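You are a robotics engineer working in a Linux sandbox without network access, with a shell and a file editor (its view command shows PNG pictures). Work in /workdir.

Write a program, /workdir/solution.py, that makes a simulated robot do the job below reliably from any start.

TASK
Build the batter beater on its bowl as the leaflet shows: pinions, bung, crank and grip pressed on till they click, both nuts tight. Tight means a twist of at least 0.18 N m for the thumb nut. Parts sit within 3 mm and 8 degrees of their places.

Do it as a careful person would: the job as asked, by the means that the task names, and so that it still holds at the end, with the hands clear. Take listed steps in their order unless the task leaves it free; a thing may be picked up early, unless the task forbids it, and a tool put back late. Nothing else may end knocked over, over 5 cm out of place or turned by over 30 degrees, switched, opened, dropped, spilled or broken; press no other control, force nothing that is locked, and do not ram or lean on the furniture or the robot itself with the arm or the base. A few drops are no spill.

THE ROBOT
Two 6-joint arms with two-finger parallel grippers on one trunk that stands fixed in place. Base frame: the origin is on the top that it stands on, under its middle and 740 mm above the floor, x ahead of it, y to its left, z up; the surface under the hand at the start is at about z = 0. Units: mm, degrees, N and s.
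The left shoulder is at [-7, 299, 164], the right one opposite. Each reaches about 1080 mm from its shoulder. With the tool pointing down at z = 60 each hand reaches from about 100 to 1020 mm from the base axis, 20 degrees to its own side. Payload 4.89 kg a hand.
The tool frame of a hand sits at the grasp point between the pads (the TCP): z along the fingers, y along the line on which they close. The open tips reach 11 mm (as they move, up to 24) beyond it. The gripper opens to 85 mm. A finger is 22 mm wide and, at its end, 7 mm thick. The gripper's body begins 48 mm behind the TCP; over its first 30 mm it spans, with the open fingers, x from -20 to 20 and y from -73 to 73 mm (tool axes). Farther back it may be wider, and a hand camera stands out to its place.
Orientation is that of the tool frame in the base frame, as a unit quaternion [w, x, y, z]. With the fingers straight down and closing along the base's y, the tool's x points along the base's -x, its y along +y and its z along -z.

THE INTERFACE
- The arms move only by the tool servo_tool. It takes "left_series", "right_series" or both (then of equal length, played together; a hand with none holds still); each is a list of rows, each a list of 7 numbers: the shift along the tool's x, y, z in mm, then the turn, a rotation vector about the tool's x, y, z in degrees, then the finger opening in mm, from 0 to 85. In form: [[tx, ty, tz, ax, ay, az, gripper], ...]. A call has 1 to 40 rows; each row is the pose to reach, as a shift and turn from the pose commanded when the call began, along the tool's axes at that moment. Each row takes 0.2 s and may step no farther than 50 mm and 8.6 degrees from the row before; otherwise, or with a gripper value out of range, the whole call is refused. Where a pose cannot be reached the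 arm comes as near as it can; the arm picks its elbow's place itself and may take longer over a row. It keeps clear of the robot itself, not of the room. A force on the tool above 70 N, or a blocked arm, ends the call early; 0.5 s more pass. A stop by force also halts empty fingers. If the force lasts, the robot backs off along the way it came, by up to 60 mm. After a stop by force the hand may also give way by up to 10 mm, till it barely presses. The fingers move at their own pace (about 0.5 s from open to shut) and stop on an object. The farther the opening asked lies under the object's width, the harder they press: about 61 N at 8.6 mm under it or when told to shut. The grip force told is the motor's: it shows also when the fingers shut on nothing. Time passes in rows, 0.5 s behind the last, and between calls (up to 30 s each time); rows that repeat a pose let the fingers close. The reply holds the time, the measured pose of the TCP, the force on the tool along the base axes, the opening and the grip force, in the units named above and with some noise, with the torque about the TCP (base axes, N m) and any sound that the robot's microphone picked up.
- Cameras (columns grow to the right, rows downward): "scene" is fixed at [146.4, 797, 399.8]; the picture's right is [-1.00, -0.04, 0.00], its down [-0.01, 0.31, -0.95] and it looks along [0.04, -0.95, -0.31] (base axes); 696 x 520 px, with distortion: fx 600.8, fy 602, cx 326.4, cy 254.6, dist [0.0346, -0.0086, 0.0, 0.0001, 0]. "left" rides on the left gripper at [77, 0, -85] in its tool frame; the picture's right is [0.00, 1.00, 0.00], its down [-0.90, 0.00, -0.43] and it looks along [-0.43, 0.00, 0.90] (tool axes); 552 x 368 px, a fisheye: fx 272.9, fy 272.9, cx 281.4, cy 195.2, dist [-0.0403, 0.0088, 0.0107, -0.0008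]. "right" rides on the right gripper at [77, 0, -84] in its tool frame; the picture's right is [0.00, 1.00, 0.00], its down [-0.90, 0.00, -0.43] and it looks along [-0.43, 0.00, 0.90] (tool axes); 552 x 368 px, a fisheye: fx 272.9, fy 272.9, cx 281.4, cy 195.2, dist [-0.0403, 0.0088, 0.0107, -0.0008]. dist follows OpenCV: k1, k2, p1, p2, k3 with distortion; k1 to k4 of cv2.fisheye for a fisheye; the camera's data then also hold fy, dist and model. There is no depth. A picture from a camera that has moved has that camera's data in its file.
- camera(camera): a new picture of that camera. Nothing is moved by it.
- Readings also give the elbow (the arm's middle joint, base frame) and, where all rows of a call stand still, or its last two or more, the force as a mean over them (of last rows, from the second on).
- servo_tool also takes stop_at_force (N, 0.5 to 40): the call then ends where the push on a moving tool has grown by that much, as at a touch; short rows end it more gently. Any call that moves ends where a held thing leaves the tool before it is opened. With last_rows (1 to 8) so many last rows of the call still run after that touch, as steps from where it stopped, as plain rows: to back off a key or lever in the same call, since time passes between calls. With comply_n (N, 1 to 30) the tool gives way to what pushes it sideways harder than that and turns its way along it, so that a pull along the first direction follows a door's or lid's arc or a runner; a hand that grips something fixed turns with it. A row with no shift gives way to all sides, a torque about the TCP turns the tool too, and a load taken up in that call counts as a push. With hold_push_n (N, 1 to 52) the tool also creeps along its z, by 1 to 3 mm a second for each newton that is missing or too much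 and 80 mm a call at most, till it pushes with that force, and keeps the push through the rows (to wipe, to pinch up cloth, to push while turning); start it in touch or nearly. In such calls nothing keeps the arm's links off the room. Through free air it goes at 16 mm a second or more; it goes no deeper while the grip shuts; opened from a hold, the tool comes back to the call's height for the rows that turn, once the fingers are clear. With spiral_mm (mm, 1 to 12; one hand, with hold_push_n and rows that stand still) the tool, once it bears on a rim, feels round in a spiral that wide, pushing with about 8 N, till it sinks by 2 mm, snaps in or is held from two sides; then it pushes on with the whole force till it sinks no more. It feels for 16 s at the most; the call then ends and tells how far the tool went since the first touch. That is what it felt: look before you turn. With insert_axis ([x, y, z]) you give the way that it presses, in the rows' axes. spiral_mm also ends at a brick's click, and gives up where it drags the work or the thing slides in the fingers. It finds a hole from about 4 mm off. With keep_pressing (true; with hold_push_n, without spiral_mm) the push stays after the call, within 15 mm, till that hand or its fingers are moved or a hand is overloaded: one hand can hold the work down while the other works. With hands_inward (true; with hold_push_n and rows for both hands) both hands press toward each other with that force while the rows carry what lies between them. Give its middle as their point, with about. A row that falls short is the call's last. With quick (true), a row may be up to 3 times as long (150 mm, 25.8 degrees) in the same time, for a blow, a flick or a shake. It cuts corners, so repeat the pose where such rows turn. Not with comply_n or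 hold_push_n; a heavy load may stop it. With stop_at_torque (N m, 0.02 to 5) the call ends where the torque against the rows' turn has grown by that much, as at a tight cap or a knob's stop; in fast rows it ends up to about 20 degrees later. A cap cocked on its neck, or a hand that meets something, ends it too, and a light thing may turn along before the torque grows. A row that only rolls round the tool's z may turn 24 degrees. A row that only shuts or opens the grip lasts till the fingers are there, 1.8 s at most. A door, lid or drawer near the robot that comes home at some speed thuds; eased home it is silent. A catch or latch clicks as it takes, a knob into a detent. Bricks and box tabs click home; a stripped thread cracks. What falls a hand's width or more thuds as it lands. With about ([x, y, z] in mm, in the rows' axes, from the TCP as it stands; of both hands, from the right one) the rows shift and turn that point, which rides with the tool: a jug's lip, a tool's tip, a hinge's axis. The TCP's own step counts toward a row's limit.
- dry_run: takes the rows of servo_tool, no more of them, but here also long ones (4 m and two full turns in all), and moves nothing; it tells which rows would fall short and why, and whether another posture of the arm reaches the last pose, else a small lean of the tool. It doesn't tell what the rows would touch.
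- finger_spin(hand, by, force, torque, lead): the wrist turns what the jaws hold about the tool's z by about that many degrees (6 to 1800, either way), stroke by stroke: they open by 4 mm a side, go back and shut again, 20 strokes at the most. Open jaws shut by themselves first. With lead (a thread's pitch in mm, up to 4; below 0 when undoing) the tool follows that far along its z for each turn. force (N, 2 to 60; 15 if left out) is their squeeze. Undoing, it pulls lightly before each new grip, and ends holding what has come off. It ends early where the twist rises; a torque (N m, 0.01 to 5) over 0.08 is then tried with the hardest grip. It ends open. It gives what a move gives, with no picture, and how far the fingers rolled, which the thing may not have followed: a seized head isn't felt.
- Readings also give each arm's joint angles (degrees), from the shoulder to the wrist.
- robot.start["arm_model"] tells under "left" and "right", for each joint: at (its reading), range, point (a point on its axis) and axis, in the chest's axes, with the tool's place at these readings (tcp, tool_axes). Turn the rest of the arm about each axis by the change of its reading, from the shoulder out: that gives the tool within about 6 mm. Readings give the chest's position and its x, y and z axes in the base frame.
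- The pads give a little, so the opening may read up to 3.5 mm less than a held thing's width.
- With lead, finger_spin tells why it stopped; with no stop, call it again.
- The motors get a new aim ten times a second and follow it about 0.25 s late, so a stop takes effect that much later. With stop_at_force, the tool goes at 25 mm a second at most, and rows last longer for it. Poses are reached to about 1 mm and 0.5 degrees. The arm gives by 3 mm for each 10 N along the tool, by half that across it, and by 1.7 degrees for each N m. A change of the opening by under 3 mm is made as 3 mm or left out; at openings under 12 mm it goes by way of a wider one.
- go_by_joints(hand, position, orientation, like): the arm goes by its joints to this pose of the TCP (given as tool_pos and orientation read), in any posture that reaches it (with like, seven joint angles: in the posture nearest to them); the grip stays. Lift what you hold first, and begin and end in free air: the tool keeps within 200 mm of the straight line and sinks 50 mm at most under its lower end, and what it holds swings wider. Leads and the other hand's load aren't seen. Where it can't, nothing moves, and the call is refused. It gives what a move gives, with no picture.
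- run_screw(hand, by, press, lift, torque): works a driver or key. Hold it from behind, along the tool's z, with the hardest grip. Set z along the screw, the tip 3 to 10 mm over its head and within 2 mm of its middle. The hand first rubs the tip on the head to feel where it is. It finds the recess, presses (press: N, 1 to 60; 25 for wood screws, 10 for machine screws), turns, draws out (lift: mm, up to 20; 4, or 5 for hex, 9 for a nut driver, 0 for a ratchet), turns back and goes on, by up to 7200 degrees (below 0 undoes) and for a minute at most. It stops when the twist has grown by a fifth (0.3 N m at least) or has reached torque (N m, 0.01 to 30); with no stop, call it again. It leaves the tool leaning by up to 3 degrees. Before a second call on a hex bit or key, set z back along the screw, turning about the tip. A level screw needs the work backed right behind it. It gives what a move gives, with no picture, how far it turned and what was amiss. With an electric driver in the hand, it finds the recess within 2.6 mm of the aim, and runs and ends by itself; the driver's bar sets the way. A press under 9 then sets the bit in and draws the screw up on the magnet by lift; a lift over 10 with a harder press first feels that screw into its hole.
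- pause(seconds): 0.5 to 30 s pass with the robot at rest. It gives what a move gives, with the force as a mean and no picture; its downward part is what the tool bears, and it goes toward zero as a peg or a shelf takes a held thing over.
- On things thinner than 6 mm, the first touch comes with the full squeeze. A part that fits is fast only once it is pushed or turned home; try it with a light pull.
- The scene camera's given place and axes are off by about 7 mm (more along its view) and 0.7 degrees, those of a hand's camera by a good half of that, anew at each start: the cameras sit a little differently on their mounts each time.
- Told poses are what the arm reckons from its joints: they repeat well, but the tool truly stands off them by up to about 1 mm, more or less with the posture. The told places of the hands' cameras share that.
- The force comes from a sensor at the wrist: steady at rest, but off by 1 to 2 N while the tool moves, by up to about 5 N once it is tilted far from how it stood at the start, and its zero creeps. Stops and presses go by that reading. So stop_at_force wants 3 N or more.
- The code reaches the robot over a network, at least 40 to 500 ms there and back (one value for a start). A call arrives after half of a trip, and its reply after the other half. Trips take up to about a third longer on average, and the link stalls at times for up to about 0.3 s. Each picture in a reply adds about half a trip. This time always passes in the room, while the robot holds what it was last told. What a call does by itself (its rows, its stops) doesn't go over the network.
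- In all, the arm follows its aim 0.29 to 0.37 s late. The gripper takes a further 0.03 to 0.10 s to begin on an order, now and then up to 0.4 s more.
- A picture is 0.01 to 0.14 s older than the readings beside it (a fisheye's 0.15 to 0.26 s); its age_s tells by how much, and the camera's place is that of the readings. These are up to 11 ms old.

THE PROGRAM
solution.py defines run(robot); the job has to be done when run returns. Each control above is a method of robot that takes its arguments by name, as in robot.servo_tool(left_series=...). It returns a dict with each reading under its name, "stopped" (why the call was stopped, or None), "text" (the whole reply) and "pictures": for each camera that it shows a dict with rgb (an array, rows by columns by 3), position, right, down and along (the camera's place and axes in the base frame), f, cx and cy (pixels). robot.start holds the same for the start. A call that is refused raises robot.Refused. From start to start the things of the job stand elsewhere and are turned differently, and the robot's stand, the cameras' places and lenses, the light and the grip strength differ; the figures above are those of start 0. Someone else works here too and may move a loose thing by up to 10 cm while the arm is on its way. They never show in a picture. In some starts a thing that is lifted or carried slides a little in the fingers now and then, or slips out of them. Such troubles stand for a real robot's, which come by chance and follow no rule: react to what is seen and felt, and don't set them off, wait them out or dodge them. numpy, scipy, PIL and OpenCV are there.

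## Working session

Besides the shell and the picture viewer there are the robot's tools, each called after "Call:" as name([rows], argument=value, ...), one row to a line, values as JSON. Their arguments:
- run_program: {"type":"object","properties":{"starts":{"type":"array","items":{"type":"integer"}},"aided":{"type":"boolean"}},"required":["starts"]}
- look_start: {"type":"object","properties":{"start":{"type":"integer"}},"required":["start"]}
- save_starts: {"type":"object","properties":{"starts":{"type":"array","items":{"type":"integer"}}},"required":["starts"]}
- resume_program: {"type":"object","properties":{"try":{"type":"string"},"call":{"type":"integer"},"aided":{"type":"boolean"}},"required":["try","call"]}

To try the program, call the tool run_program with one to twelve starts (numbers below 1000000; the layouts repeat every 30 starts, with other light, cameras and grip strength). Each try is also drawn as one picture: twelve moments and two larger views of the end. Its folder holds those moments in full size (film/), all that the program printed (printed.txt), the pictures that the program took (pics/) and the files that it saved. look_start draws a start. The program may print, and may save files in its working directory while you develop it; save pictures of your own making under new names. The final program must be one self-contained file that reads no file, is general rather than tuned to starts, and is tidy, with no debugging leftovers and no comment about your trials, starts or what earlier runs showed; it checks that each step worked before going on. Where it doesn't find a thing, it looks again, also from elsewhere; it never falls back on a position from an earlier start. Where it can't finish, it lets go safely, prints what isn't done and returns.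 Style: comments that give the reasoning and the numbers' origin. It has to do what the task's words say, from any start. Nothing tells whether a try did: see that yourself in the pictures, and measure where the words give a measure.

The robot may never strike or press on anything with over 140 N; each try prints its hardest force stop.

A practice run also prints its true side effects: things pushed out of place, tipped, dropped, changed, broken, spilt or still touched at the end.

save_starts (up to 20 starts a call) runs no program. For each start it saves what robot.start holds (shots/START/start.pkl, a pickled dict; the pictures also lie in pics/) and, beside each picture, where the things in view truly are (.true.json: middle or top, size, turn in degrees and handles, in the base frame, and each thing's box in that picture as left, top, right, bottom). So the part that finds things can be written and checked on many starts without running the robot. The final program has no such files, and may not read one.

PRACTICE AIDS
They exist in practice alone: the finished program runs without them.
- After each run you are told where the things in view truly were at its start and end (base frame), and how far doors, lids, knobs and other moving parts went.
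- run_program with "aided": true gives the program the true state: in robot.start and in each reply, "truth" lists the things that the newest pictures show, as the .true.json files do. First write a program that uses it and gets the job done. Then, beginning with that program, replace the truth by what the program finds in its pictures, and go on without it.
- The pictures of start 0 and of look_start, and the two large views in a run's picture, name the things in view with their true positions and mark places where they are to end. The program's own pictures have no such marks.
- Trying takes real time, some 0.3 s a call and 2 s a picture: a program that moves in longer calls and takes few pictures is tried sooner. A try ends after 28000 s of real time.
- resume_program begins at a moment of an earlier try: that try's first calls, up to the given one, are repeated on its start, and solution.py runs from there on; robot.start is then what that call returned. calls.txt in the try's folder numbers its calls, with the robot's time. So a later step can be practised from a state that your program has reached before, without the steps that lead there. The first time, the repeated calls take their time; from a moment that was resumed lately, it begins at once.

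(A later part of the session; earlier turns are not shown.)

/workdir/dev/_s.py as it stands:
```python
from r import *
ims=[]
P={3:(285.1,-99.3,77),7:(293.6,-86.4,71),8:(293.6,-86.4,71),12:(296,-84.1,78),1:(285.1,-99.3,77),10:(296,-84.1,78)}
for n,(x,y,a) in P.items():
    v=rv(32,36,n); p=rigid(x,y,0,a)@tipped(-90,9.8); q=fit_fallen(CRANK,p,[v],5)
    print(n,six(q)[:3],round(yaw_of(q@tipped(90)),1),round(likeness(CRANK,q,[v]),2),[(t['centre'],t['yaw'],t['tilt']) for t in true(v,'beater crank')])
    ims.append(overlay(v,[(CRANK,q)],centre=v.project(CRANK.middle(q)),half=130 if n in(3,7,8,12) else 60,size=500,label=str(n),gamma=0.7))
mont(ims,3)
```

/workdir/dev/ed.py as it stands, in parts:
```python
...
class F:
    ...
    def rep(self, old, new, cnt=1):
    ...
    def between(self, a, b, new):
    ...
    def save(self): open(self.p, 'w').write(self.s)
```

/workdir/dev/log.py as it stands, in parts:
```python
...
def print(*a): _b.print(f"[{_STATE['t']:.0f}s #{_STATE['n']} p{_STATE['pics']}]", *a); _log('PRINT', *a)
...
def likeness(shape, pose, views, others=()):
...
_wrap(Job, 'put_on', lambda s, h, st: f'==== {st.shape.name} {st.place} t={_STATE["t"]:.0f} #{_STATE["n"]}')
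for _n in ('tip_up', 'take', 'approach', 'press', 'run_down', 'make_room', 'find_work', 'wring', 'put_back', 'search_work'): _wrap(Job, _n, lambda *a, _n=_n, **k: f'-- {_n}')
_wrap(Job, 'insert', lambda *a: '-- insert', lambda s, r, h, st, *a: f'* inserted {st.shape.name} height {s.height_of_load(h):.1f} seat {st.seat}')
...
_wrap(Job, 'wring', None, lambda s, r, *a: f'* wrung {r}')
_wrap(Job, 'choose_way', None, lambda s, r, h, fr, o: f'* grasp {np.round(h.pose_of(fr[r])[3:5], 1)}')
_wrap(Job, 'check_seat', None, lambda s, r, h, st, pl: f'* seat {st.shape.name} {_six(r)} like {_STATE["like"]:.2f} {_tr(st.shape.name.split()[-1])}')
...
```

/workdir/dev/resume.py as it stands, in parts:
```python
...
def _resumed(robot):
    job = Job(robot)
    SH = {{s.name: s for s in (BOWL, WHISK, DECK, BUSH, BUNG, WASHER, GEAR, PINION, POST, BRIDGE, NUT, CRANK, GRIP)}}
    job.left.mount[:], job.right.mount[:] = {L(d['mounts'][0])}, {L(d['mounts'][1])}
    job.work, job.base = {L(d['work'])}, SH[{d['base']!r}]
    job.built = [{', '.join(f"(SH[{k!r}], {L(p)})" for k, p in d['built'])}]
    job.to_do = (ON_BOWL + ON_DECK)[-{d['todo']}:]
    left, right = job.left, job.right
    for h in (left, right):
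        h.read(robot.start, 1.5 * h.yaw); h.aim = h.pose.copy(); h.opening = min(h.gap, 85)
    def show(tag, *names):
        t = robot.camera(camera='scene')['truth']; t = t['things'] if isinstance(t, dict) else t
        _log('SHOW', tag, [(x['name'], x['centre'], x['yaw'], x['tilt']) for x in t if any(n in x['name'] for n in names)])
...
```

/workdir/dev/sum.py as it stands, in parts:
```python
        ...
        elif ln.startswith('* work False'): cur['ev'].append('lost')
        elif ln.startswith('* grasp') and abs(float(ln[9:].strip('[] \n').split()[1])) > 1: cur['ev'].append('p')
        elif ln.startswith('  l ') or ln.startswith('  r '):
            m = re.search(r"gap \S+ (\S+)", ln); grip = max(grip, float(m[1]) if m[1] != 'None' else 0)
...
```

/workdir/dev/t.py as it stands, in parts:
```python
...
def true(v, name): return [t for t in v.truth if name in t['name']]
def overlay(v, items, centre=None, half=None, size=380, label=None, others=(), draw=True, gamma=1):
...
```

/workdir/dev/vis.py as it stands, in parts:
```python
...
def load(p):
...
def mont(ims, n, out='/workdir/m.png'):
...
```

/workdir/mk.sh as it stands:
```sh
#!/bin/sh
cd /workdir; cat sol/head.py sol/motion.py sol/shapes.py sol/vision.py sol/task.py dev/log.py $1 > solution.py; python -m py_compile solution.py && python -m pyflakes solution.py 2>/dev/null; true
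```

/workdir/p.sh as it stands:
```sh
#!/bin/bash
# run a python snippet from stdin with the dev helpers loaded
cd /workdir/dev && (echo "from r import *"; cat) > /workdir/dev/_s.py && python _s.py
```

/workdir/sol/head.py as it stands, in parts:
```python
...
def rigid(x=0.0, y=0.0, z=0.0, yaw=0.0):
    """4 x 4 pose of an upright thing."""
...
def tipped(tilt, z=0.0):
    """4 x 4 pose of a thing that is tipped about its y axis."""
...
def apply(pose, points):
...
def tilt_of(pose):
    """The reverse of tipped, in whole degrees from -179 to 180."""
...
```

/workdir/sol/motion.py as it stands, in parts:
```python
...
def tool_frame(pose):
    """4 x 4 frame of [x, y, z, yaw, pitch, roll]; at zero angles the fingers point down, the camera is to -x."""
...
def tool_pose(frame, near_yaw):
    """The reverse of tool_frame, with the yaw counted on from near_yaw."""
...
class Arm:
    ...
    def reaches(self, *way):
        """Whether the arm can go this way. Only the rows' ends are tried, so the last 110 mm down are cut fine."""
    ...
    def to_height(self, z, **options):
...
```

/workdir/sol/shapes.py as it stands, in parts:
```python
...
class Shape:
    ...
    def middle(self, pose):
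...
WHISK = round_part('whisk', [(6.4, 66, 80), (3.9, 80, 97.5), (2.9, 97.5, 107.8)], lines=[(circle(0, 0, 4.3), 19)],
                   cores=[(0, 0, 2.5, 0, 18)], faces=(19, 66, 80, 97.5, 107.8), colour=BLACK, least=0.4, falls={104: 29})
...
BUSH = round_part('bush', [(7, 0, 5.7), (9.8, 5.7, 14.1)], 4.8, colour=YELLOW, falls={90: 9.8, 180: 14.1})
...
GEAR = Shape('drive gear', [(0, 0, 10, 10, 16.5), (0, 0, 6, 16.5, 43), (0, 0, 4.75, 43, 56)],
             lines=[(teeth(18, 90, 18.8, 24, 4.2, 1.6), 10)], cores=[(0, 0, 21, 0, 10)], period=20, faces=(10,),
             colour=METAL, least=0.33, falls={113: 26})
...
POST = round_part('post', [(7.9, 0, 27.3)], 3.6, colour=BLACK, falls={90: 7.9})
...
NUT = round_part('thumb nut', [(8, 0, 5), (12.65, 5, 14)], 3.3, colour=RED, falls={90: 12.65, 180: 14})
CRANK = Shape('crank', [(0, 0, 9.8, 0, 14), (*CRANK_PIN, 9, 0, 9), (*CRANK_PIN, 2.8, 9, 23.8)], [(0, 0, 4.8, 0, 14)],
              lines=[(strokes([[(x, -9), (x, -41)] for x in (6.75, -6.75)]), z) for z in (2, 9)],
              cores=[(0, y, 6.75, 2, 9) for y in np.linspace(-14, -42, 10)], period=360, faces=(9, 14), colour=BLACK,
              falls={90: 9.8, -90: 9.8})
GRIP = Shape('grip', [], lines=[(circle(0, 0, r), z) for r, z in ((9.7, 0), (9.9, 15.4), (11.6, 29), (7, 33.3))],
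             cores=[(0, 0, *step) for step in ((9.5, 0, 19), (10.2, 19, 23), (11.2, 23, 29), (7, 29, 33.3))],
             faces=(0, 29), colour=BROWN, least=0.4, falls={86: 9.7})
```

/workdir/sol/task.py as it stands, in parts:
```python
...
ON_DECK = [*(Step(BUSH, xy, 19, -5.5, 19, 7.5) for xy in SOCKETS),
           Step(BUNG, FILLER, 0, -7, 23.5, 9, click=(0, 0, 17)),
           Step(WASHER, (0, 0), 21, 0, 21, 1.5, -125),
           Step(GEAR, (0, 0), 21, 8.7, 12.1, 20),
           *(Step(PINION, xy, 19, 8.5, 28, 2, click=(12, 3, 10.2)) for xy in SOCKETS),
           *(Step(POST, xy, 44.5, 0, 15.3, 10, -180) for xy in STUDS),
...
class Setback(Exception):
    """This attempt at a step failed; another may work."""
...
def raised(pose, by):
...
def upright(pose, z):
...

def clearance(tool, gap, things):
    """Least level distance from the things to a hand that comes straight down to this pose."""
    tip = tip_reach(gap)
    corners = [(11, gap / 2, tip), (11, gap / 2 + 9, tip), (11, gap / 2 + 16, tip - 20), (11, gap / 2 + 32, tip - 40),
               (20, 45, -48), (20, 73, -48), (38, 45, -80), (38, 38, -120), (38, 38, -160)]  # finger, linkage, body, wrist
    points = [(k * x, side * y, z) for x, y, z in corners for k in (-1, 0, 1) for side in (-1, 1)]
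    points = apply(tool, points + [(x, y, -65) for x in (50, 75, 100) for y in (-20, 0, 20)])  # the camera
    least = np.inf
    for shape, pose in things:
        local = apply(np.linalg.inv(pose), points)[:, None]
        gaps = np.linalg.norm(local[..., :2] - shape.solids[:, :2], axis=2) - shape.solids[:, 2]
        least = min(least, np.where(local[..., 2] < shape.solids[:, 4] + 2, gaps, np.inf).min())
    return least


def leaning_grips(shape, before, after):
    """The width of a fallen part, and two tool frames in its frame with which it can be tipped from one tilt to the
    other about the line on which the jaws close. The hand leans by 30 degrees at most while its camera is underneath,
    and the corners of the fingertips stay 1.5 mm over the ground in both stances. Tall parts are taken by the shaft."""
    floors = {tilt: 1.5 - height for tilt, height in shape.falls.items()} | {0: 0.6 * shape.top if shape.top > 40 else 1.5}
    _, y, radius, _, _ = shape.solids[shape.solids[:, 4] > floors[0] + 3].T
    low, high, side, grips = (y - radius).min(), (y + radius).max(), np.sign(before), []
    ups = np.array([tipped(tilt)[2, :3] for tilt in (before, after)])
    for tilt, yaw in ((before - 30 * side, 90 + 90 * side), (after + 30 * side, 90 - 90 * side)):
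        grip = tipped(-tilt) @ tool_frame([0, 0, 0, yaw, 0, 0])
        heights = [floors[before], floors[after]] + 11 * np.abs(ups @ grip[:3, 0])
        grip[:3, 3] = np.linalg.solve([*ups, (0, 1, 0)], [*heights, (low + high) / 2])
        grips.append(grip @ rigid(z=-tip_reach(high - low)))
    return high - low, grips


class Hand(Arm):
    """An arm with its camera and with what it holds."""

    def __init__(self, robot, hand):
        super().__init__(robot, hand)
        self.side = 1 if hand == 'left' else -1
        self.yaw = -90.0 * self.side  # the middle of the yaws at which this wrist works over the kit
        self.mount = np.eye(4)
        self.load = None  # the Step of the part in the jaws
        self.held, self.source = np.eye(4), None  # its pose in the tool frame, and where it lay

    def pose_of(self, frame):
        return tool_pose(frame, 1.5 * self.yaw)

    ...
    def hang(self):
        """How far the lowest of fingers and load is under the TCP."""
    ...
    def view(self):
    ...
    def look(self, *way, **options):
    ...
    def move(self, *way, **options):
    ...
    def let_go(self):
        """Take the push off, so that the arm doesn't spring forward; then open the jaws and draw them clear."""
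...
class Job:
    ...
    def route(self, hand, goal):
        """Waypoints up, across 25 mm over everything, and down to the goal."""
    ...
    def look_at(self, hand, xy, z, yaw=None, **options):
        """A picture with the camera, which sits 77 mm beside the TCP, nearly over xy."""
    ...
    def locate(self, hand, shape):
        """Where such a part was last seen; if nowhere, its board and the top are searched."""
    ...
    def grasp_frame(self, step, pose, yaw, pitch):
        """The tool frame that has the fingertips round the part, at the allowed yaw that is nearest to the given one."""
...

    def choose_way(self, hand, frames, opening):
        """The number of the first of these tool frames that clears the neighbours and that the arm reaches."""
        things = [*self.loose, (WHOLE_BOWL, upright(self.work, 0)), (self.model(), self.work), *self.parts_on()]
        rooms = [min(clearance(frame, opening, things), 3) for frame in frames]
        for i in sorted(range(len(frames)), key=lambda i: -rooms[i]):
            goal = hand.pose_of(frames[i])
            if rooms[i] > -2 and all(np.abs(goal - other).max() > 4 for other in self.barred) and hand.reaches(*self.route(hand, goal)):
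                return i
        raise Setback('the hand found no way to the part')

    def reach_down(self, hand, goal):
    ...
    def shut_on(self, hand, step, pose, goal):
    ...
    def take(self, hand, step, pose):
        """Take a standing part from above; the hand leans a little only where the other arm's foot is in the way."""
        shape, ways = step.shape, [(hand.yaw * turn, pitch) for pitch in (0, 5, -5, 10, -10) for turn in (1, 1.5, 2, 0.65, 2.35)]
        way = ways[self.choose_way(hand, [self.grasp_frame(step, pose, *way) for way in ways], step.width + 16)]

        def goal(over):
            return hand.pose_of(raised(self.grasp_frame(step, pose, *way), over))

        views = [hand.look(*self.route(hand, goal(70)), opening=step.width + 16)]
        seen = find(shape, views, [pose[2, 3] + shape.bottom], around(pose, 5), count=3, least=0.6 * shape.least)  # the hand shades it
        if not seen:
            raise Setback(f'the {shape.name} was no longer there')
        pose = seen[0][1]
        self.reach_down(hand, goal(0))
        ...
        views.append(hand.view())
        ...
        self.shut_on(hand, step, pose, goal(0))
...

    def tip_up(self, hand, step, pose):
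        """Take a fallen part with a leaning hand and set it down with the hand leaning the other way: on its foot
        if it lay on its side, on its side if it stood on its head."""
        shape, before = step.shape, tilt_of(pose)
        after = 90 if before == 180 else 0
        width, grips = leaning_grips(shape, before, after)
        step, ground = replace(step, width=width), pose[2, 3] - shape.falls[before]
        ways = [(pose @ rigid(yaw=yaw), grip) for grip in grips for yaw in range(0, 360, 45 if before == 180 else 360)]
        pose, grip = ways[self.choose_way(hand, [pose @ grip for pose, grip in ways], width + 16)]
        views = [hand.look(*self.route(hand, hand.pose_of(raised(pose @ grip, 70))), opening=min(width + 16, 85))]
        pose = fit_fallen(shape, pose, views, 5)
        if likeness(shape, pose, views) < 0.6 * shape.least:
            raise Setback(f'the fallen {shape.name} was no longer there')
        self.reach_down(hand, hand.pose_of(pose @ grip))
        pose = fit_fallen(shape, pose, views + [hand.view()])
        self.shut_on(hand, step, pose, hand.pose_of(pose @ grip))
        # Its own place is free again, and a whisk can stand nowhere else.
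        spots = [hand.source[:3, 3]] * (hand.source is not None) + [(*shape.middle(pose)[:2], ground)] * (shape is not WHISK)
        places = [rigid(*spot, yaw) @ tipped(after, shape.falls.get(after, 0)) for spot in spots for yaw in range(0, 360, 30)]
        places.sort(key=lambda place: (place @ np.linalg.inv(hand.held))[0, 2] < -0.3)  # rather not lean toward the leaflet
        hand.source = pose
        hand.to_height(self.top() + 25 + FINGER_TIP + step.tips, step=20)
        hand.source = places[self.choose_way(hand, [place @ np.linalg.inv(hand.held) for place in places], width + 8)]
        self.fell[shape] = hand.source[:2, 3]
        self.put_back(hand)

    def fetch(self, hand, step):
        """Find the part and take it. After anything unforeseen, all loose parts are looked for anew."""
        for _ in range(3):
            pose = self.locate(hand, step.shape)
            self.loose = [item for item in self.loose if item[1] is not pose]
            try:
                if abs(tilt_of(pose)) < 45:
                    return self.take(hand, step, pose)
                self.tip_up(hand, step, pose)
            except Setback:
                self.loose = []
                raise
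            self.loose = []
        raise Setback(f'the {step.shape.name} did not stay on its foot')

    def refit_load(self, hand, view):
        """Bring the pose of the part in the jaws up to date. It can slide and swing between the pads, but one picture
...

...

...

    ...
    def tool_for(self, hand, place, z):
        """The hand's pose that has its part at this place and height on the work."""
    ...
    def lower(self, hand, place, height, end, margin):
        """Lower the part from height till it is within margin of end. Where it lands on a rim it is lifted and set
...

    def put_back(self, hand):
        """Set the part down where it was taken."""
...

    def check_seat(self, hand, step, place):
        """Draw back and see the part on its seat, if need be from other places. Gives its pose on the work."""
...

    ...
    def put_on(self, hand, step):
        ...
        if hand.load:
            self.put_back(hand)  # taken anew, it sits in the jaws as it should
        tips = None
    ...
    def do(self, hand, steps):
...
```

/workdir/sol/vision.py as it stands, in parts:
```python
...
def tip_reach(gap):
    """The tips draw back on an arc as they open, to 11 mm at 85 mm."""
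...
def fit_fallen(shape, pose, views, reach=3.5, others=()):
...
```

View /workdir/m.png

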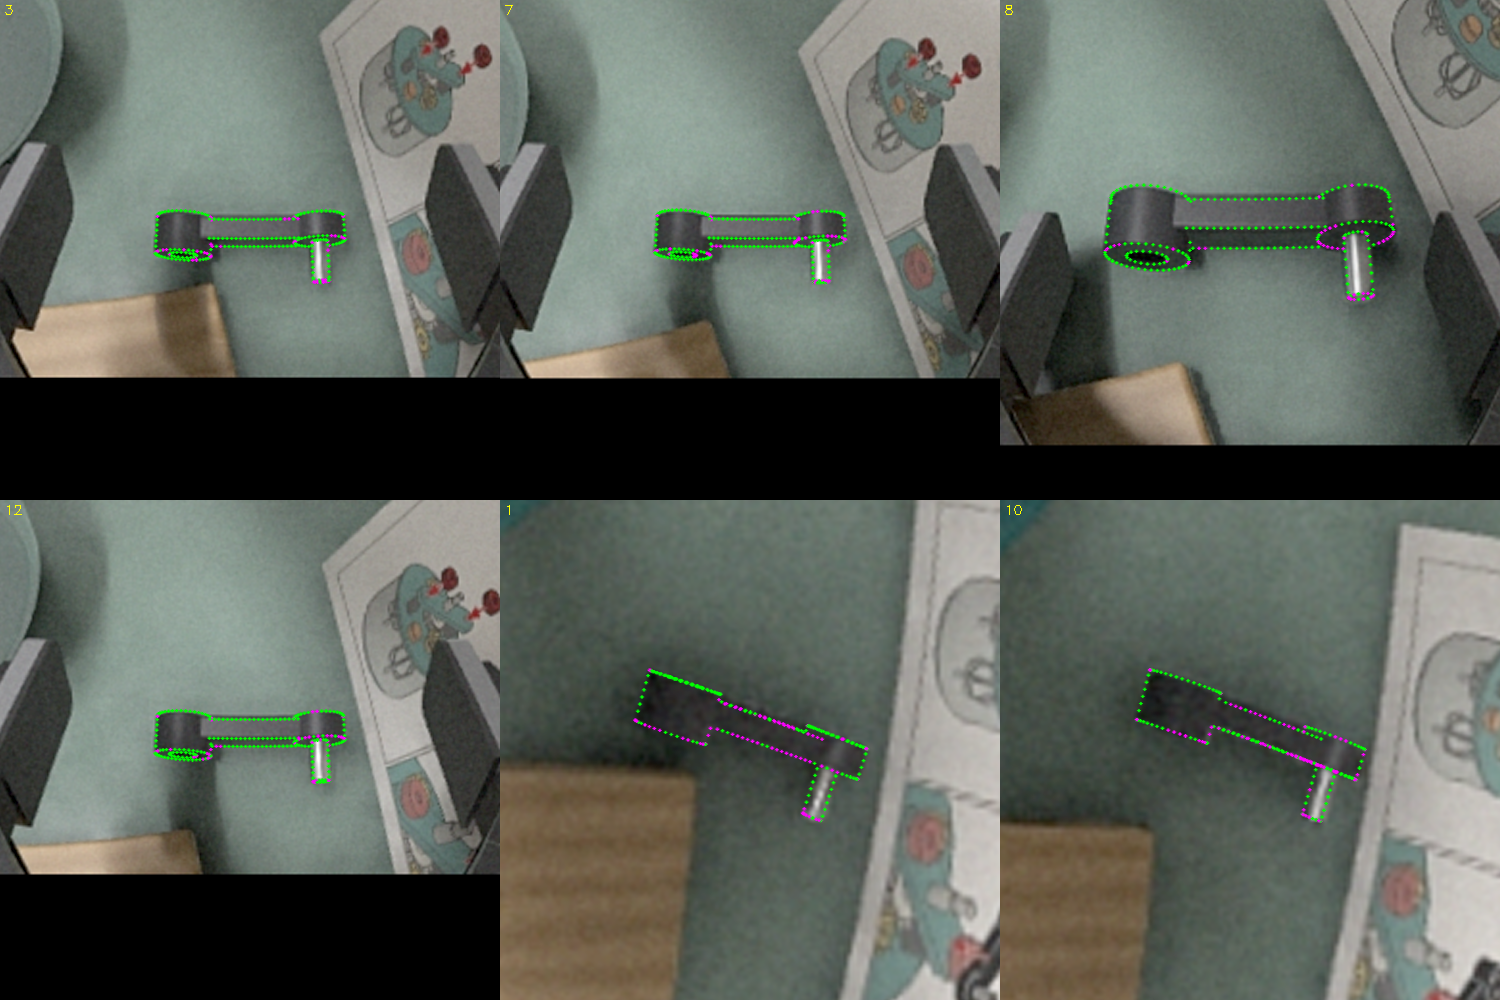

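```bash
cd /workdir/dev && cat ed.py && python - <<'E'
import pickle,glob
d=pickle.load(open(sorted(glob.glob('/workdir/shots/*/start.pkl'))[0],'rb'))
print([ (j['at'],j['range']) for j in d['arm_model']['left']['joints']] if 'joints' in d['arm_model']['left'] else d['arm_model']['left'])
E
grep -h "slipped out" /workdir/runs/0[23]*/printed.txt; grep -l "slipped out" /workdir/runs/0[23]*/printed.txt; grep -h "dry left" /workdir/runs/032_start36/log.txt | head -1
```

```text
"""tiny edit helper: f = F('sol/task.py'); f.rep(old, new); f.between(a, b, new); f.save()"""
class F:
    def __init__(self, p): self.p = '/workdir/' + p; self.s = open(self.p).read()
    def rep(self, old, new, cnt=1):
        assert self.s.count(old) == cnt, (self.s.count(old), old)
        self.s = self.s.replace(old, new); return self
    def between(self, a, b, new):
        i = self.s.index(a); j = self.s.index(b, i); self.s = self.s[:i] + new + self.s[j:]; return self
    def save(self): open(self.p, 'w').write(self.s)
{'at': [28.84, 21.22, 0.0, 70.78, 92.0, 89.99, 28.86], 'range': [[-170.0, 170.0], [-95.0, 112.0], [0.0, 0.0], [2.0, 164.0], [-66.0, 273.0], [-170.0, 170.0], [-175.0, 175.0]], 'point': [[60.0, 420.0, 0.0], [-6.6, 299.1, 0.0], [-6.6, 299.1, 0.0], [191.4, 339.7, 396.2], [534.6, 150.7, 382.5], [473.3, 39.4, 382.5], [560.9, -8.8, 282.5]], 'axis': [[0.0, 0.0, -1.0], [0.4824, 0.876, 0.0], [0.0, 0.0, 0.0], [0.4824, 0.876, 0.0], [-0.4824, -0.876, 0.0], [0.876, -0.4824, -0.0001], [0.0001, 0.0002, 1.0]], 'slides': [False, False, False, False, False, False, False], 'tcp': [560.9, -8.8, 140.5], 'tool_axes': [[-1.0, -0.0004, 0.0001], [-0.0004, 1.0, -0.0002], [-0.0001, -0.0002, -1.0]]}
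[744s #458 p106] Trying again: the bridge slipped out.
[990s #649 p102] Trying again: the crank slipped out.
[543s #273 p80] Trying again: the post slipped out.
[452s #264 p68] Trying again: the drive gear slipped out.
[1036s #549 p119] Trying again: the crank slipped out.
/workdir/runs/021_start16/printed.txt
/workdir/runs/026_start9/printed.txt
/workdir/runs/031_start35/printed.txt
/workdir/runs/031_start36/printed.txt
  dry left hand would fall short: row 6, 7 (row 6: joint 6 at its end (1 is at the shoulder); sh
```

```bash
cd /workdir/dev && python - <<'E'
from ed import F
f=F('sol/task.py')
f.between('def clearance(', 'class Hand(Arm)', '''def clearance(tool, gap, things):
    """Least level distance from the things to a hand that comes straight down to this pose, up to 3 mm. It counts
    for less the deeper the hand gets into where the leaflet may be, whose foot is at x = 300 or beyond."""
    tip = tip_reach(gap)
    corners = [(11, gap / 2, tip), (11, gap / 2 + 9, tip), (11, gap / 2 + 16, tip - 20), (11, gap / 2 + 32, tip - 40),
               (20, 45, -48), (20, 73, -48), (38, 45, -80), (38, 38, -120), (38, 38, -160)]  # finger, linkage, body, wrist
    points = [(k * x, side * y, z) for x, y, z in corners for k in (-1, 0, 1) for side in (-1, 1)]
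    points = apply(tool, points + [(x, y, -65) for x in (50, 75, 100) for y in (-20, 0, 20)])  # the camera
    least = 3 - max(0, (points[:, 0] - 300 - 0.7 * points[:, 2]).max()) / 30  # it leans back by 0.7 mm a mm
    for shape, pose in things:
        local = apply(np.linalg.inv(pose), points)[:, None]
        gaps = np.linalg.norm(local[..., :2] - shape.solids[:, :2], axis=2) - shape.solids[:, 2]
        least = min(least, np.where(local[..., 2] < shape.solids[:, 4] + 2, gaps, np.inf).min())
    return least


def fallen_grips(shape, tilt):
    """Tool frames in the frame of a fallen part, each with the part's width between the jaws.

    With the first it can be tipped up about the line on which the jaws close: the fingers are at 75 degrees to its
    axis, the camera is on the side of its top, and the fingertips' corners stay 1.5 mm over the ground before and
    after. The others come straight from above and only serve to move it. Tall parts are taken by the shaft."""
    side, after, tall = np.sign(tilt), 90 * (tilt == 180), shape.top > 40
    floors = {angle: 1.5 - height for angle, height in shape.falls.items()} | {0: 0.6 * shape.top if tall else 1.5}
    _, y, radius, _, top = shape.solids[shape.solids[:, 4] > floors[0] + 3].T
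    low, high = (y - radius).min(), (y + radius).max()
    leaning = tipped(-after - 75 * side) @ tool_frame([0, 0, 0, 90 + 90 * side, 0, 0])
    ups = np.array([tipped(angle)[2, :3] for angle in (tilt, after)])
    heights = [floors[tilt], floors[after]] + 11 * np.abs(ups @ leaning[:3, 0])
    leaning[:3, 3] = np.linalg.solve([*ups, (0, 1, 0)], [*heights, (low + high) / 2])
    stance, length = tipped(tilt, shape.falls[tilt]), top[np.abs(y) < 11].max()
    straight = [(apply(stance, leaning[:3, 3])[:2], yaw, high - low) for yaw in (0, 180)]
    straight += [((side * length / 2, 0), yaw, length) for yaw in (90, 270) if not tall and not after]
    grips = [(leaning, high - low)] + [(np.linalg.inv(stance) @ tool_frame([*xy, 1.5, yaw, 0, 0]), width) for xy, yaw, width in straight]
    return [(grip @ rigid(z=-tip_reach(width)), width) for grip, width in grips]


''')
f.rep("return tool_pose(frame, 1.5 * self.yaw)","return tool_pose(frame, self.yaw)")
f.rep("self.yaw = -90.0 * self.side  # the middle of the yaws at which this wrist works over the kit","self.yaw = -90.0 * self.side  # the middle of this wrist's range when it is over the kit")
f.rep('''    def choose_way(self, hand, frames, opening):
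        """The number of the first of these tool frames that clears the neighbours and that the arm reaches."""''','''    def choose_way(self, hand, ways):
        """The number of the first of these (tool frame, opening) that clears the neighbours and that the arm reaches."""''')
f.rep('''        rooms = [min(clearance(frame, opening, things), 3) for frame in frames]
        for i in sorted(range(len(frames)), key=lambda i: -rooms[i]):
            goal = hand.pose_of(frames[i])''','''        rooms = [clearance(*way, things) for way in ways]
        for i in sorted(range(len(ways)), key=lambda i: -rooms[i]):
            goal = hand.pose_of(ways[i][0])''')
f.rep("way = ways[self.choose_way(hand, [self.grasp_frame(step, pose, *way) for way in ways], step.width + 16)]","way = ways[self.choose_way(hand, [(self.grasp_frame(step, pose, *way), step.width + 16) for way in ways])]")
f.between('    def tip_up(', '    def refit_load(', '''    def tip_up(self, hand, step, pose):
        """Take a fallen part and set it down a quarter turn nearer to upright. Where the hand has no room to lean for
        that, the part is only moved, to lie better."""
        shape, tilt = step.shape, tilt_of(pose)
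        grips, ground = fallen_grips(shape, tilt), pose[2, 3] - shape.falls[tilt]
        ways = [(pose @ rigid(yaw=yaw), *grip) for grip in grips for yaw in range(0, 360, 45 if tilt == 180 else 360)]
        pose, grip, width = ways[self.choose_way(hand, [(pose @ grip, width + 16) for pose, grip, width in ways])]
        views = [hand.look(*self.route(hand, hand.pose_of(raised(pose @ grip, 70))), opening=min(width + 16, 85))]
        pose = fit_fallen(shape, pose, views, 5)
        if likeness(shape, pose, views) < 0.6 * shape.least:
            raise Setback(f'the fallen {shape.name} was no longer there')
        self.reach_down(hand, hand.pose_of(pose @ grip))
        pose = fit_fallen(shape, pose, views + [hand.view()])
        self.shut_on(hand, replace(step, width=width), pose, hand.pose_of(pose @ grip))
        hand.to_height(self.top() + 25 + hand.hang(), step=20)
        # Let go 15 degrees short of its new stance, a part falls into it by itself; a whisk needs its stand.
        leaning = grip is grips[0][0]
        after = 90 * (tilt == 180) + 15 * np.sign(tilt) * (shape is not WHISK) if leaning else tilt
        stance = tipped(after, shape.falls.get(after, -apply(tipped(after), shape.points)[:, 2].min()) * bool(after))
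        spots = [] if hand.source is None or (shape is WHISK and not leaning) else [hand.source[:3, 3]]
        spots += [(*shape.middle(pose)[:2], ground)] * (shape is not WHISK or not leaning)
        yaws = sorted(range(0, 360, 30), key=lambda yaw: abs(hand.pose_of(rigid(yaw=yaw) @ stance @ grips[0][0])[3] - hand.yaw))
        places = [rigid(*spot, yaw) @ stance for spot in spots for yaw in yaws]
        try:
            pose = places[self.choose_way(hand, [(place @ np.linalg.inv(hand.held), width + 8) for place in places])]
        finally:
            self.fell[shape] = pose[:2, 3]
            self.set_down(hand, pose)

    def fetch(self, hand, step):
        """Find the part and take it. After anything unforeseen, all loose parts are looked for anew."""
        for _ in range(4):
            pose = self.locate(hand, step.shape)
            self.loose = [item for item in self.loose if item[1] is not pose]
            try:
                if abs(tilt_of(pose)) < 45:
                    return self.take(hand, step, pose)
                self.tip_up(hand, step, pose)
            except Setback:
                self.loose = []
                hand.to_height(hand.aim[2] + 45, step=15)
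                raise
        raise Setback(f'the {step.shape.name} did not stay on its foot')

''')
f.between('    def put_back(', '    def check_seat(', '''    def set_down(self, hand, pose):
        """Set the held part down in this pose, on a board or the top."""
        place = np.linalg.inv(self.work) @ pose
        place, bottom = raised(place, -place[2, 3]), place[2, 3]
        hand.move(*self.route(hand, self.tool_for(hand, place, bottom + 25)))
        if hand.load.shape is WHISK:  # its foot has to find the stand
            self.refit_load(hand, hand.look())
        self.lower(hand, place, bottom + 20, bottom, 3)
        hand.let_go()
        hand.to_height(hand.aim[2] + 45, step=15)
        self.loose = []

''')
f.rep("self.put_back(hand)  # taken anew","self.set_down(hand, hand.source)  # taken anew")
f.rep("                    self.put_back(hand)\n","                    self.set_down(hand, hand.source)\n")
f.rep("self.held, self.source = np.eye(4), None  # its pose in the tool frame, and where it lay","self.held, self.source = np.eye(4), None  # its pose in the tool frame, and where it stood")
f.save()
f=F('dev/log.py')
f.rep("'put_back'","'set_down'").rep("lambda s, r, h, fr, o: f'* grasp {np.round(h.pose_of(fr[r])[3:5], 1)}'","lambda s, r, h, w: f'* grasp {np.round(h.pose_of(w[r][0])[3:5], 1)} way {r}'")
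f.save()
f=F('dev/sum.py'); f.rep("ln[9:].strip('[] \\n').split()[1]","ln[9:].split(']')[0].strip('[] \\n').split()[1]").save()
E
cd /workdir; ./p.sh <<'E'
for sh in (BUSH,GEAR,CRANK,WHISK,NUT,POST,GRIP):
  for b in sh.falls:
    a=(90 if b==180 else 0)+15*np.sign(b)*(sh is not WHISK)
    for k,(g,w) in enumerate(fallen_grips(sh,b)):
        o=[]
        for t in (b,a) if k==0 else (b,):
            h=sh.falls.get(t,-apply(tipped(t),sh.points)[:,2].min())*bool(t)
            T=tipped(t,h)@g; r=tip_reach(w)
            o+=[tool_pose(T,0)[3:5].round(), round(apply(T,[(11,0,r),(-11,0,r)])[:,2].min(),1), round(apply(T,[100,0,-65])[2]),'|']
        if k in (0,1,3): print(sh.name,b,k,round(w,1),*o, apply(g,[0,0,tip_reach(w)]).round(1))
E
```

```text
bush 90 0 19.6 [-180.   15.] 1.5 64 | [-180.  -60.] 2.6 143 | [ 5.5  0.  12.1]
bush 90 1 19.6 [ 0. -0.] 1.5 90 | [ 8.3  0.  12.1]
bush 90 3 14.1 [90. -0.] 1.5 90 | [8.3 0.  7. ]
bush 180 0 19.6 [-180.   15.] 1.5 64 | [-180.  -60.] 3.3 144 | [-2.3  0.   9.8]
bush 180 1 19.6 [ 0. -0.] 1.5 90 | [-2.3  0.  12.6]
drive gear 113 0 12.0 [-180.   38.] 1.5 17 | [-180.  -60.] 29.5 170 | [ 0.5  0.  44.2]
drive gear 113 1 12.0 [ 0. -0.] 1.5 90 | [ 6.7  0.  46.9]
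crank 90 0 67.1 [-180.   15.] 1.5 57 | [-180.  -60.] 3.3 140 | [  5.5 -23.8  12.1]
crank 90 1 67.1 [ 0. -0.] 1.5 83 | [  8.3 -23.8  12.1]
crank 90 3 14.0 [90. -0.] 1.5 90 | [8.3 0.  7. ]
crank -90 0 67.1 [ 0. 15.] 1.5 57 | [  0. -60.] 3.3 140 | [ -5.5 -23.8  12.1]
crank -90 1 67.1 [ 0. -0.] 1.5 83 | [ -8.3 -23.8  12.1]
crank -90 3 14.0 [90. -0.] 1.5 90 | [-8.3  0.   7. ]
whisk 104 0 12.8 [-180.   29.] 1.5 36 | [-180.  -75.] 64.7 195 | [ 4.1  0.  75.3]
whisk 104 1 12.8 [ 0. -0.] 1.5 90 | [ 9.2  0.  76.6]
thumb nut 90 0 25.3 [-180.   15.] 1.5 64 | [-180.  -60.] 2.1 143 | [ 8.3  0.  12.1]
thumb nut 90 1 25.3 [ 0. -0.] 1.5 90 | [11.2  0.  12.1]
thumb nut 90 3 14.0 [90. -0.] 1.5 90 | [11.2  0.   7. ]
thumb nut 180 0 25.3 [-180.   15.] 1.5 64 | [-180.  -60.] 3.3 144 | [0.5 0.  9.7]
thumb nut 180 1 25.3 [ 0. -0.] 1.5 90 | [ 0.5  0.  12.5]
post 90 0 15.8 [-180.   15.] 1.5 64 | [-180.  -60.] 3.3 144 | [ 3.6  0.  12.1]
post 90 1 15.8 [ 0. -0.] 1.5 90 | [ 6.4  0.  12.1]
post 90 3 27.3 [90. -0.] 1.5 90 | [ 6.4  0.  13.6]
grip 86 0 22.4 [-180.   11.] 1.5 72 | [-180.  -60.] 2.9 144 | [ 7.   0.  12.1]
grip 86 1 22.4 [ 0. -0.] 1.5 91 | [ 9.1  0.  12. ]
grip 86 3 33.3 [90. -0.] 1.5 89 | [ 9.3  0.  16. ]
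```

```bash
cd /workdir/dev && python - <<'E'
from ed import F
f=F('sol/task.py')
f.rep("def fallen_grips(shape, tilt):","def fallen_grips(step, tilt):")
f.rep("""    side, after, tall = np.sign(tilt), 90 * (tilt == 180), shape.top > 40
    floors = {angle: 1.5 - height for angle, height in shape.falls.items()} | {0: 0.6 * shape.top if tall else 1.5}""","""    shape, side, after, tall = step.shape, np.sign(tilt), 90 * (tilt == 180), step.shape.top > 40
    floors = {angle: 1.5 - height for angle, height in shape.falls.items()} | {0: step.tips if tall else 1.5}""")
f.rep("fallen_grips(shape, tilt), pose","fallen_grips(step, tilt), pose")
f.save()
E
cd /workdir; sed -i 's/1.5 \* h.yaw/h.yaw/' dev/resume.py; python dev/resume.py 31 36 118 <<'E'
left.source = rigid(258.6, -179.8, 10, -0.7)
job.fell[CRANK] = left.pose[:2]
job.do(left, ON_DECK[-2:])
job.look_at(left, job.work[:2, 3], 300, opening=60)
E
```

```text
picture was call 546
```

Call:
resume_program(try="031_start36", call=549, aided=true)

```text
start 36: the program ran to its end; ended at 1241 s after 66 calls; force stops 0; side effects: none; picture: runs/033_start36/film.png
truly, at the start (base frame, mm): whisking bowl middle [173.0, -4.0, 44.0], turned -91.0 degrees; wire whisk head middle [192.0, 245.0, 64.0], turned -90.0 degrees; wire whisk head middle [192.0, 155.0, 64.0], turned -90.0 degrees; gear deck middle [52.0, 200.0, 39.0], turned -90.0 degrees; beater bush middle [5.0, -164.0, 17.0], turned -90.0 degrees; bridge post middle [121.0, -164.0, 24.0], turned -90.0 degrees; beater bush middle [5.0, -230.0, 17.0], turned -90.0 degrees; bridge post middle [121.0, -230.0, 24.0], turned -90.0 degrees; gear washer middle [121.0, -296.0, 15.0], turned -90.0 degrees; drive gear middle [188.0, -168.0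, 38.0], turned -90.0 degrees; gear bridge middle [262.0, 200.0, 15.0], turned 0.0 degrees; small pinion middle [63.0, -164.0, 15.0], turned -90.0 degrees; thumb nut middle [5.0, -296.0, 17.0], turned -90.0 degrees; small pinion middle [63.0, -230.0, 15.0], turned -90.0 degrees; thumb nut middle [63.0, -296.0, 17.0], turned -90.0 degrees; beater crank middle [258.0, -204.0, 22.0], turned -90.0 degrees
truly, at the end (base frame, mm): whisking bowl middle [175.0, -10.0, 44.0], turned -96.0 degrees; wire whisk head middle [171.0, -43.0, 59.0], turned -100.0 degrees; wire whisk head middle [178.0, 25.0, 59.0], turned -96.0 degrees; gear deck middle [175.0, -9.0, 109.0], turned -95.0 degrees; beater bush middle [177.0, 25.0, 95.0], turned -4.0 degrees; bridge post middle [129.0, -5.0, 106.0], turned 174.0 degrees; bridge post middle [221.0, -12.0, 106.0], turned 175.0 degrees; drive gear middle [175.0, -9.0, 130.0], turned -95.0 degrees; gear bridge middle [175.0, -9.0, 124.0], turned -95.0 degrees; small pinion middle [178.0, 25.0, 107.0], turned -98.0 degrees; thumb nut middle [221.0, -13.0, 136.0], turned -116.0 degrees; small pinion middle [172.0, -43.0, 107.0], turned -96.0 degrees; thumb nut middle [129.0, -5.0, 136.0], turned -116.0 degrees; beater crank middle [172.0, -110.0, 12.0], turned 175.0 degrees; crank grip middle [185.0, -238.0, 27.0], turned -90.0 degrees; filler bung middle [132.0, -38.0, 96.0], turned -95.0 degrees
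[1065s #10 p4] Trying again: the fallen crank was no longer there.
[1111s #23 p10] Trying again: the hand found no way to the part.
[1138s #33 p14] Trying again: the fallen crank was no longer there.
[1166s #43 p18] Trying again: the fallen crank was no longer there.
[1213s #56 p24] Trying again: the hand found no way to the part.
Traceback (most recent call last):
  File "solution.py", line 1407, in run
    try: _resumed(_Spy(robot))
         ~~~~~~~~^^^^^^^^^^^^^
  File "solution.py", line 1402, in _resumed
    job.do(left, ON_DECK[-2:])
    ~~~~~~^^^^^^^^^^^^^^^^^^^^
  File "solution.py", line 1264, in do
    place, self.screwed = persist(6, self.put_on, hand, step), 0.0
                          ~~~~~~~^^^^^^^^^^^^^^^^^^^^^^^^^^^^
  File "solution.py", line 662, in persist
    raise Trouble(setback) from None
<run_path>.Trouble: the fallen crank was no longer there
```

```bash
cd /workdir && grep -v "opening': 60}\|  pic" runs/033_start36/log.txt | cut -c1-190 | head -70
```

```text
==== crank (0, 0) t=0 #0
* survey crank [252.6, 84.6, 9.8] -90 t-90
-- tip_up
  dry every row is in reach
* grasp [-89.6  15. ] way 0
  l 1063s #8 [229.2, 100.8, 90.6, -89.8, 14.9, 0.1] err [0.5, 0.0, 0.4, -0.3, -0.1, 0.1] F [0.5, -0.9, 1.3] Mz -0.01 gap 83.7 0.0 {'opening': np.float64(83.1)}  
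  l 1065s #10 [229.3, 100.4, 135.9, -89.9, 15.0, 0.2] err [0.4, -0.4, 0.6] F [-0.3, -0.6, 0.0] Mz -0.01 gap 83.7 0.1   
PRINT Trying again: the fallen crank was no longer there.
==== crank (0, 0) t=1065 #10
* survey 
* survey crank [196.2, -112.0, 0.0] -95 t0 | grip [185.6, -238.2, 10.0] 0 t0
-- take
  l 1111s #23 [170.2, -305.2, 259.9, -90.0, 0.1, 0.1] err [0.1, -0.3, -0.0] F [0.1, -0.3, 0.8] Mz -0.01 gap 60.8 0.1   
PRINT Trying again: the hand found no way to the part.
==== crank (0, 0) t=1111 #23
* survey crank [192.9, 85.3, 9.8] 90 t90
-- tip_up
  dry every row is in reach
* grasp [-90.1  15. ] way 0
  l 1136s #31 [216.8, 102.2, 91.2, -90.2, 15.0, 0.0] err [0.1, 0.6, 1.0, -0.0, -0.0, 0.0] F [0.6, -0.2, 0.8] Mz -0.01 gap 83.7 0.0 {'opening': np.float64(83.1)}  
  l 1138s #33 [216.7, 102.0, 135.5, -90.2, 15.0, 0.0] err [-0.0, 0.2, -0.1] F [0.6, 0.0, 0.3] Mz -0.02 gap 83.7 0.1   
PRINT Trying again: the fallen crank was no longer there.
==== crank (0, 0) t=1138 #33
* survey crank [192.6, 85.1, 9.8] 90 t90
-- tip_up
  dry every row is in reach
* grasp [-90.3  15. ] way 0
  l 1164s #41 [215.5, 101.3, 89.7, -90.1, 15.1, -0.1] err [-0.9, -0.0, -0.5, 0.2, 0.1, -0.1] F [0.1, 0.1, 1.8] Mz 0.0 gap 83.7 0.1 {'opening': np.float64(83.1)}  
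  l 1166s #43 [215.6, 101.4, 134.6, -90.2, 15.1, 0.0] err [-0.5, 0.1, -0.4] F [0.8, -0.4, -0.3] Mz -0.03 gap 83.7 0.1   
PRINT Trying again: the fallen crank was no longer there.
==== crank (0, 0) t=1166 #43
* survey 
* survey crank [196.5, -111.9, 0.0] -95 t0 | grip [185.6, -238.2, 10.0] 0 t0
-- take
  l 1213s #56 [170.1, -305.3, 260.4, -90.1, -0.0, 0.2] err [0.0, -0.3, 0.5] F [0.4, -0.3, 0.6] Mz -0.01 gap 60.8 0.0   
PRINT Trying again: the hand found no way to the part.
==== crank (0, 0) t=1213 #56
* survey crank [197.6, 84.7, 9.8] 91 t90
-- tip_up
  dry every row is in reach
* grasp [-89.3  15. ] way 0
  l 1239s #64 [220.8, 101.7, 89.7, -89.3, 15.2, -0.0] err [-0.4, 0.4, -0.5, -0.1, 0.2, -0.0] F [0.2, 0.0, 1.5] Mz 0.02 gap 83.7 0.0 {'opening': np.float64(83.1)}  
  l 1241s #66 [220.9, 101.6, 134.1, -89.3, 15.2, -0.0] err [-0.2, 0.2, -0.9] F [0.1, -0.6, 1.0] Mz -0.01 gap 83.7 0.1   
Traceback (most recent call last):
  File "solution.py", line 1407, in run
    try: _resumed(_Spy(robot))
         ~~~~~~~~^^^^^^^^^^^^^
  File "solution.py", line 1402, in _resumed
    job.do(left, ON_DECK[-2:])
    ~~~~~~^^^^^^^^^^^^^^^^^^^^
  File "solution.py", line 1264, in do
    place, self.screwed = persist(6, self.put_on, hand, step), 0.0
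                          ~~~~~~~^^^^^^^^^^^^^^^^^^^^^^^^^^^^
  File "solution.py", line 662, in persist
    raise Trouble(setback) from None
<run_path>.Trouble: the fallen crank was no longer there
```

```bash
cd /workdir && head -8 runs/033_start36/log.txt | cut -c1-190; sed -n '547,552p' runs/033_start36/calls.txt; ./p.sh <<'E'
ims=[]
for n in (0,1,2,7,8,9):
    v=rv(33,36,n); print(n,v.tool[:3,3].round(),[(t['centre'],t['yaw'],t['tilt']) for t in true(v,'beater crank')])
    it=[(CRANK,rigid(252.6,84.6,0,-90)@tipped(-90,9.8))] if n<3 else [(CRANK,rigid(196.2,-112,0,-95))]
    ims.append(overlay(v,it,centre=(276,184),half=200,size=500,label=str(n),gamma=0.7))
mont(ims,3)
E
```

```text
==== crank (0, 0) t=0 #0
  l 1038s #1 [229.1, -42.4, 215.3, -89.9, 0.1, -0.4] err [0.1, -0.3, 0.3, 0.1, 0.1, -0.4] F [-0.3, -0.1, 0.7] Mz -0.01 gap 60.8 0.0 {'opening': 60}  
  pic p000 #2
  l 1041s #3 [129.3, -42.1, 214.8, -89.8, 0.2, -0.0] err [0.3, 0.0, -0.2, 0.2, 0.2, -0.0] F [0.5, -0.5, 0.4] Mz 0.0 gap 60.8 0.1 {'opening': 60}  
  pic p001 #4
  l 1043s #5 [173.6, -96.6, 215.1, -89.8, -0.0, -0.2] err [-0.4, 0.5, 0.1, 0.2, -0.0, -0.2] F [0.3, -0.5, 0.1] Mz -0.01 gap 60.8 0.0 {'opening': 60}  
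  pic p002 #6
* survey crank [252.6, 84.6, 9.8] -90 t-90
547 1032.0 s servo_tool
548 1033.5 s servo_tool
549 1036.6 s servo_tool
550 1038.5 s servo_tool
551 1038.8 s camera
552 1040.8 s servo_tool
0 [229. -42. 215.] [([172.0, -110.0, 12.0], 175.0, 0)]
1 [129. -42. 215.] [([172.0, -110.0, 12.0], 175.0, 0)]
2 [174. -97. 215.] [([172.0, -110.0, 12.0], 175.0, 0)]
7 [ 225. -250.  215.] [([172.0, -110.0, 12.0], 175.0, 0)]
8 [ 124. -251.  214.] [([172.0, -110.0, 12.0], 175.0, 0)]
9 [ 170. -305.  215.] [([172.0, -110.0, 12.0], 175.0, 0)]
```

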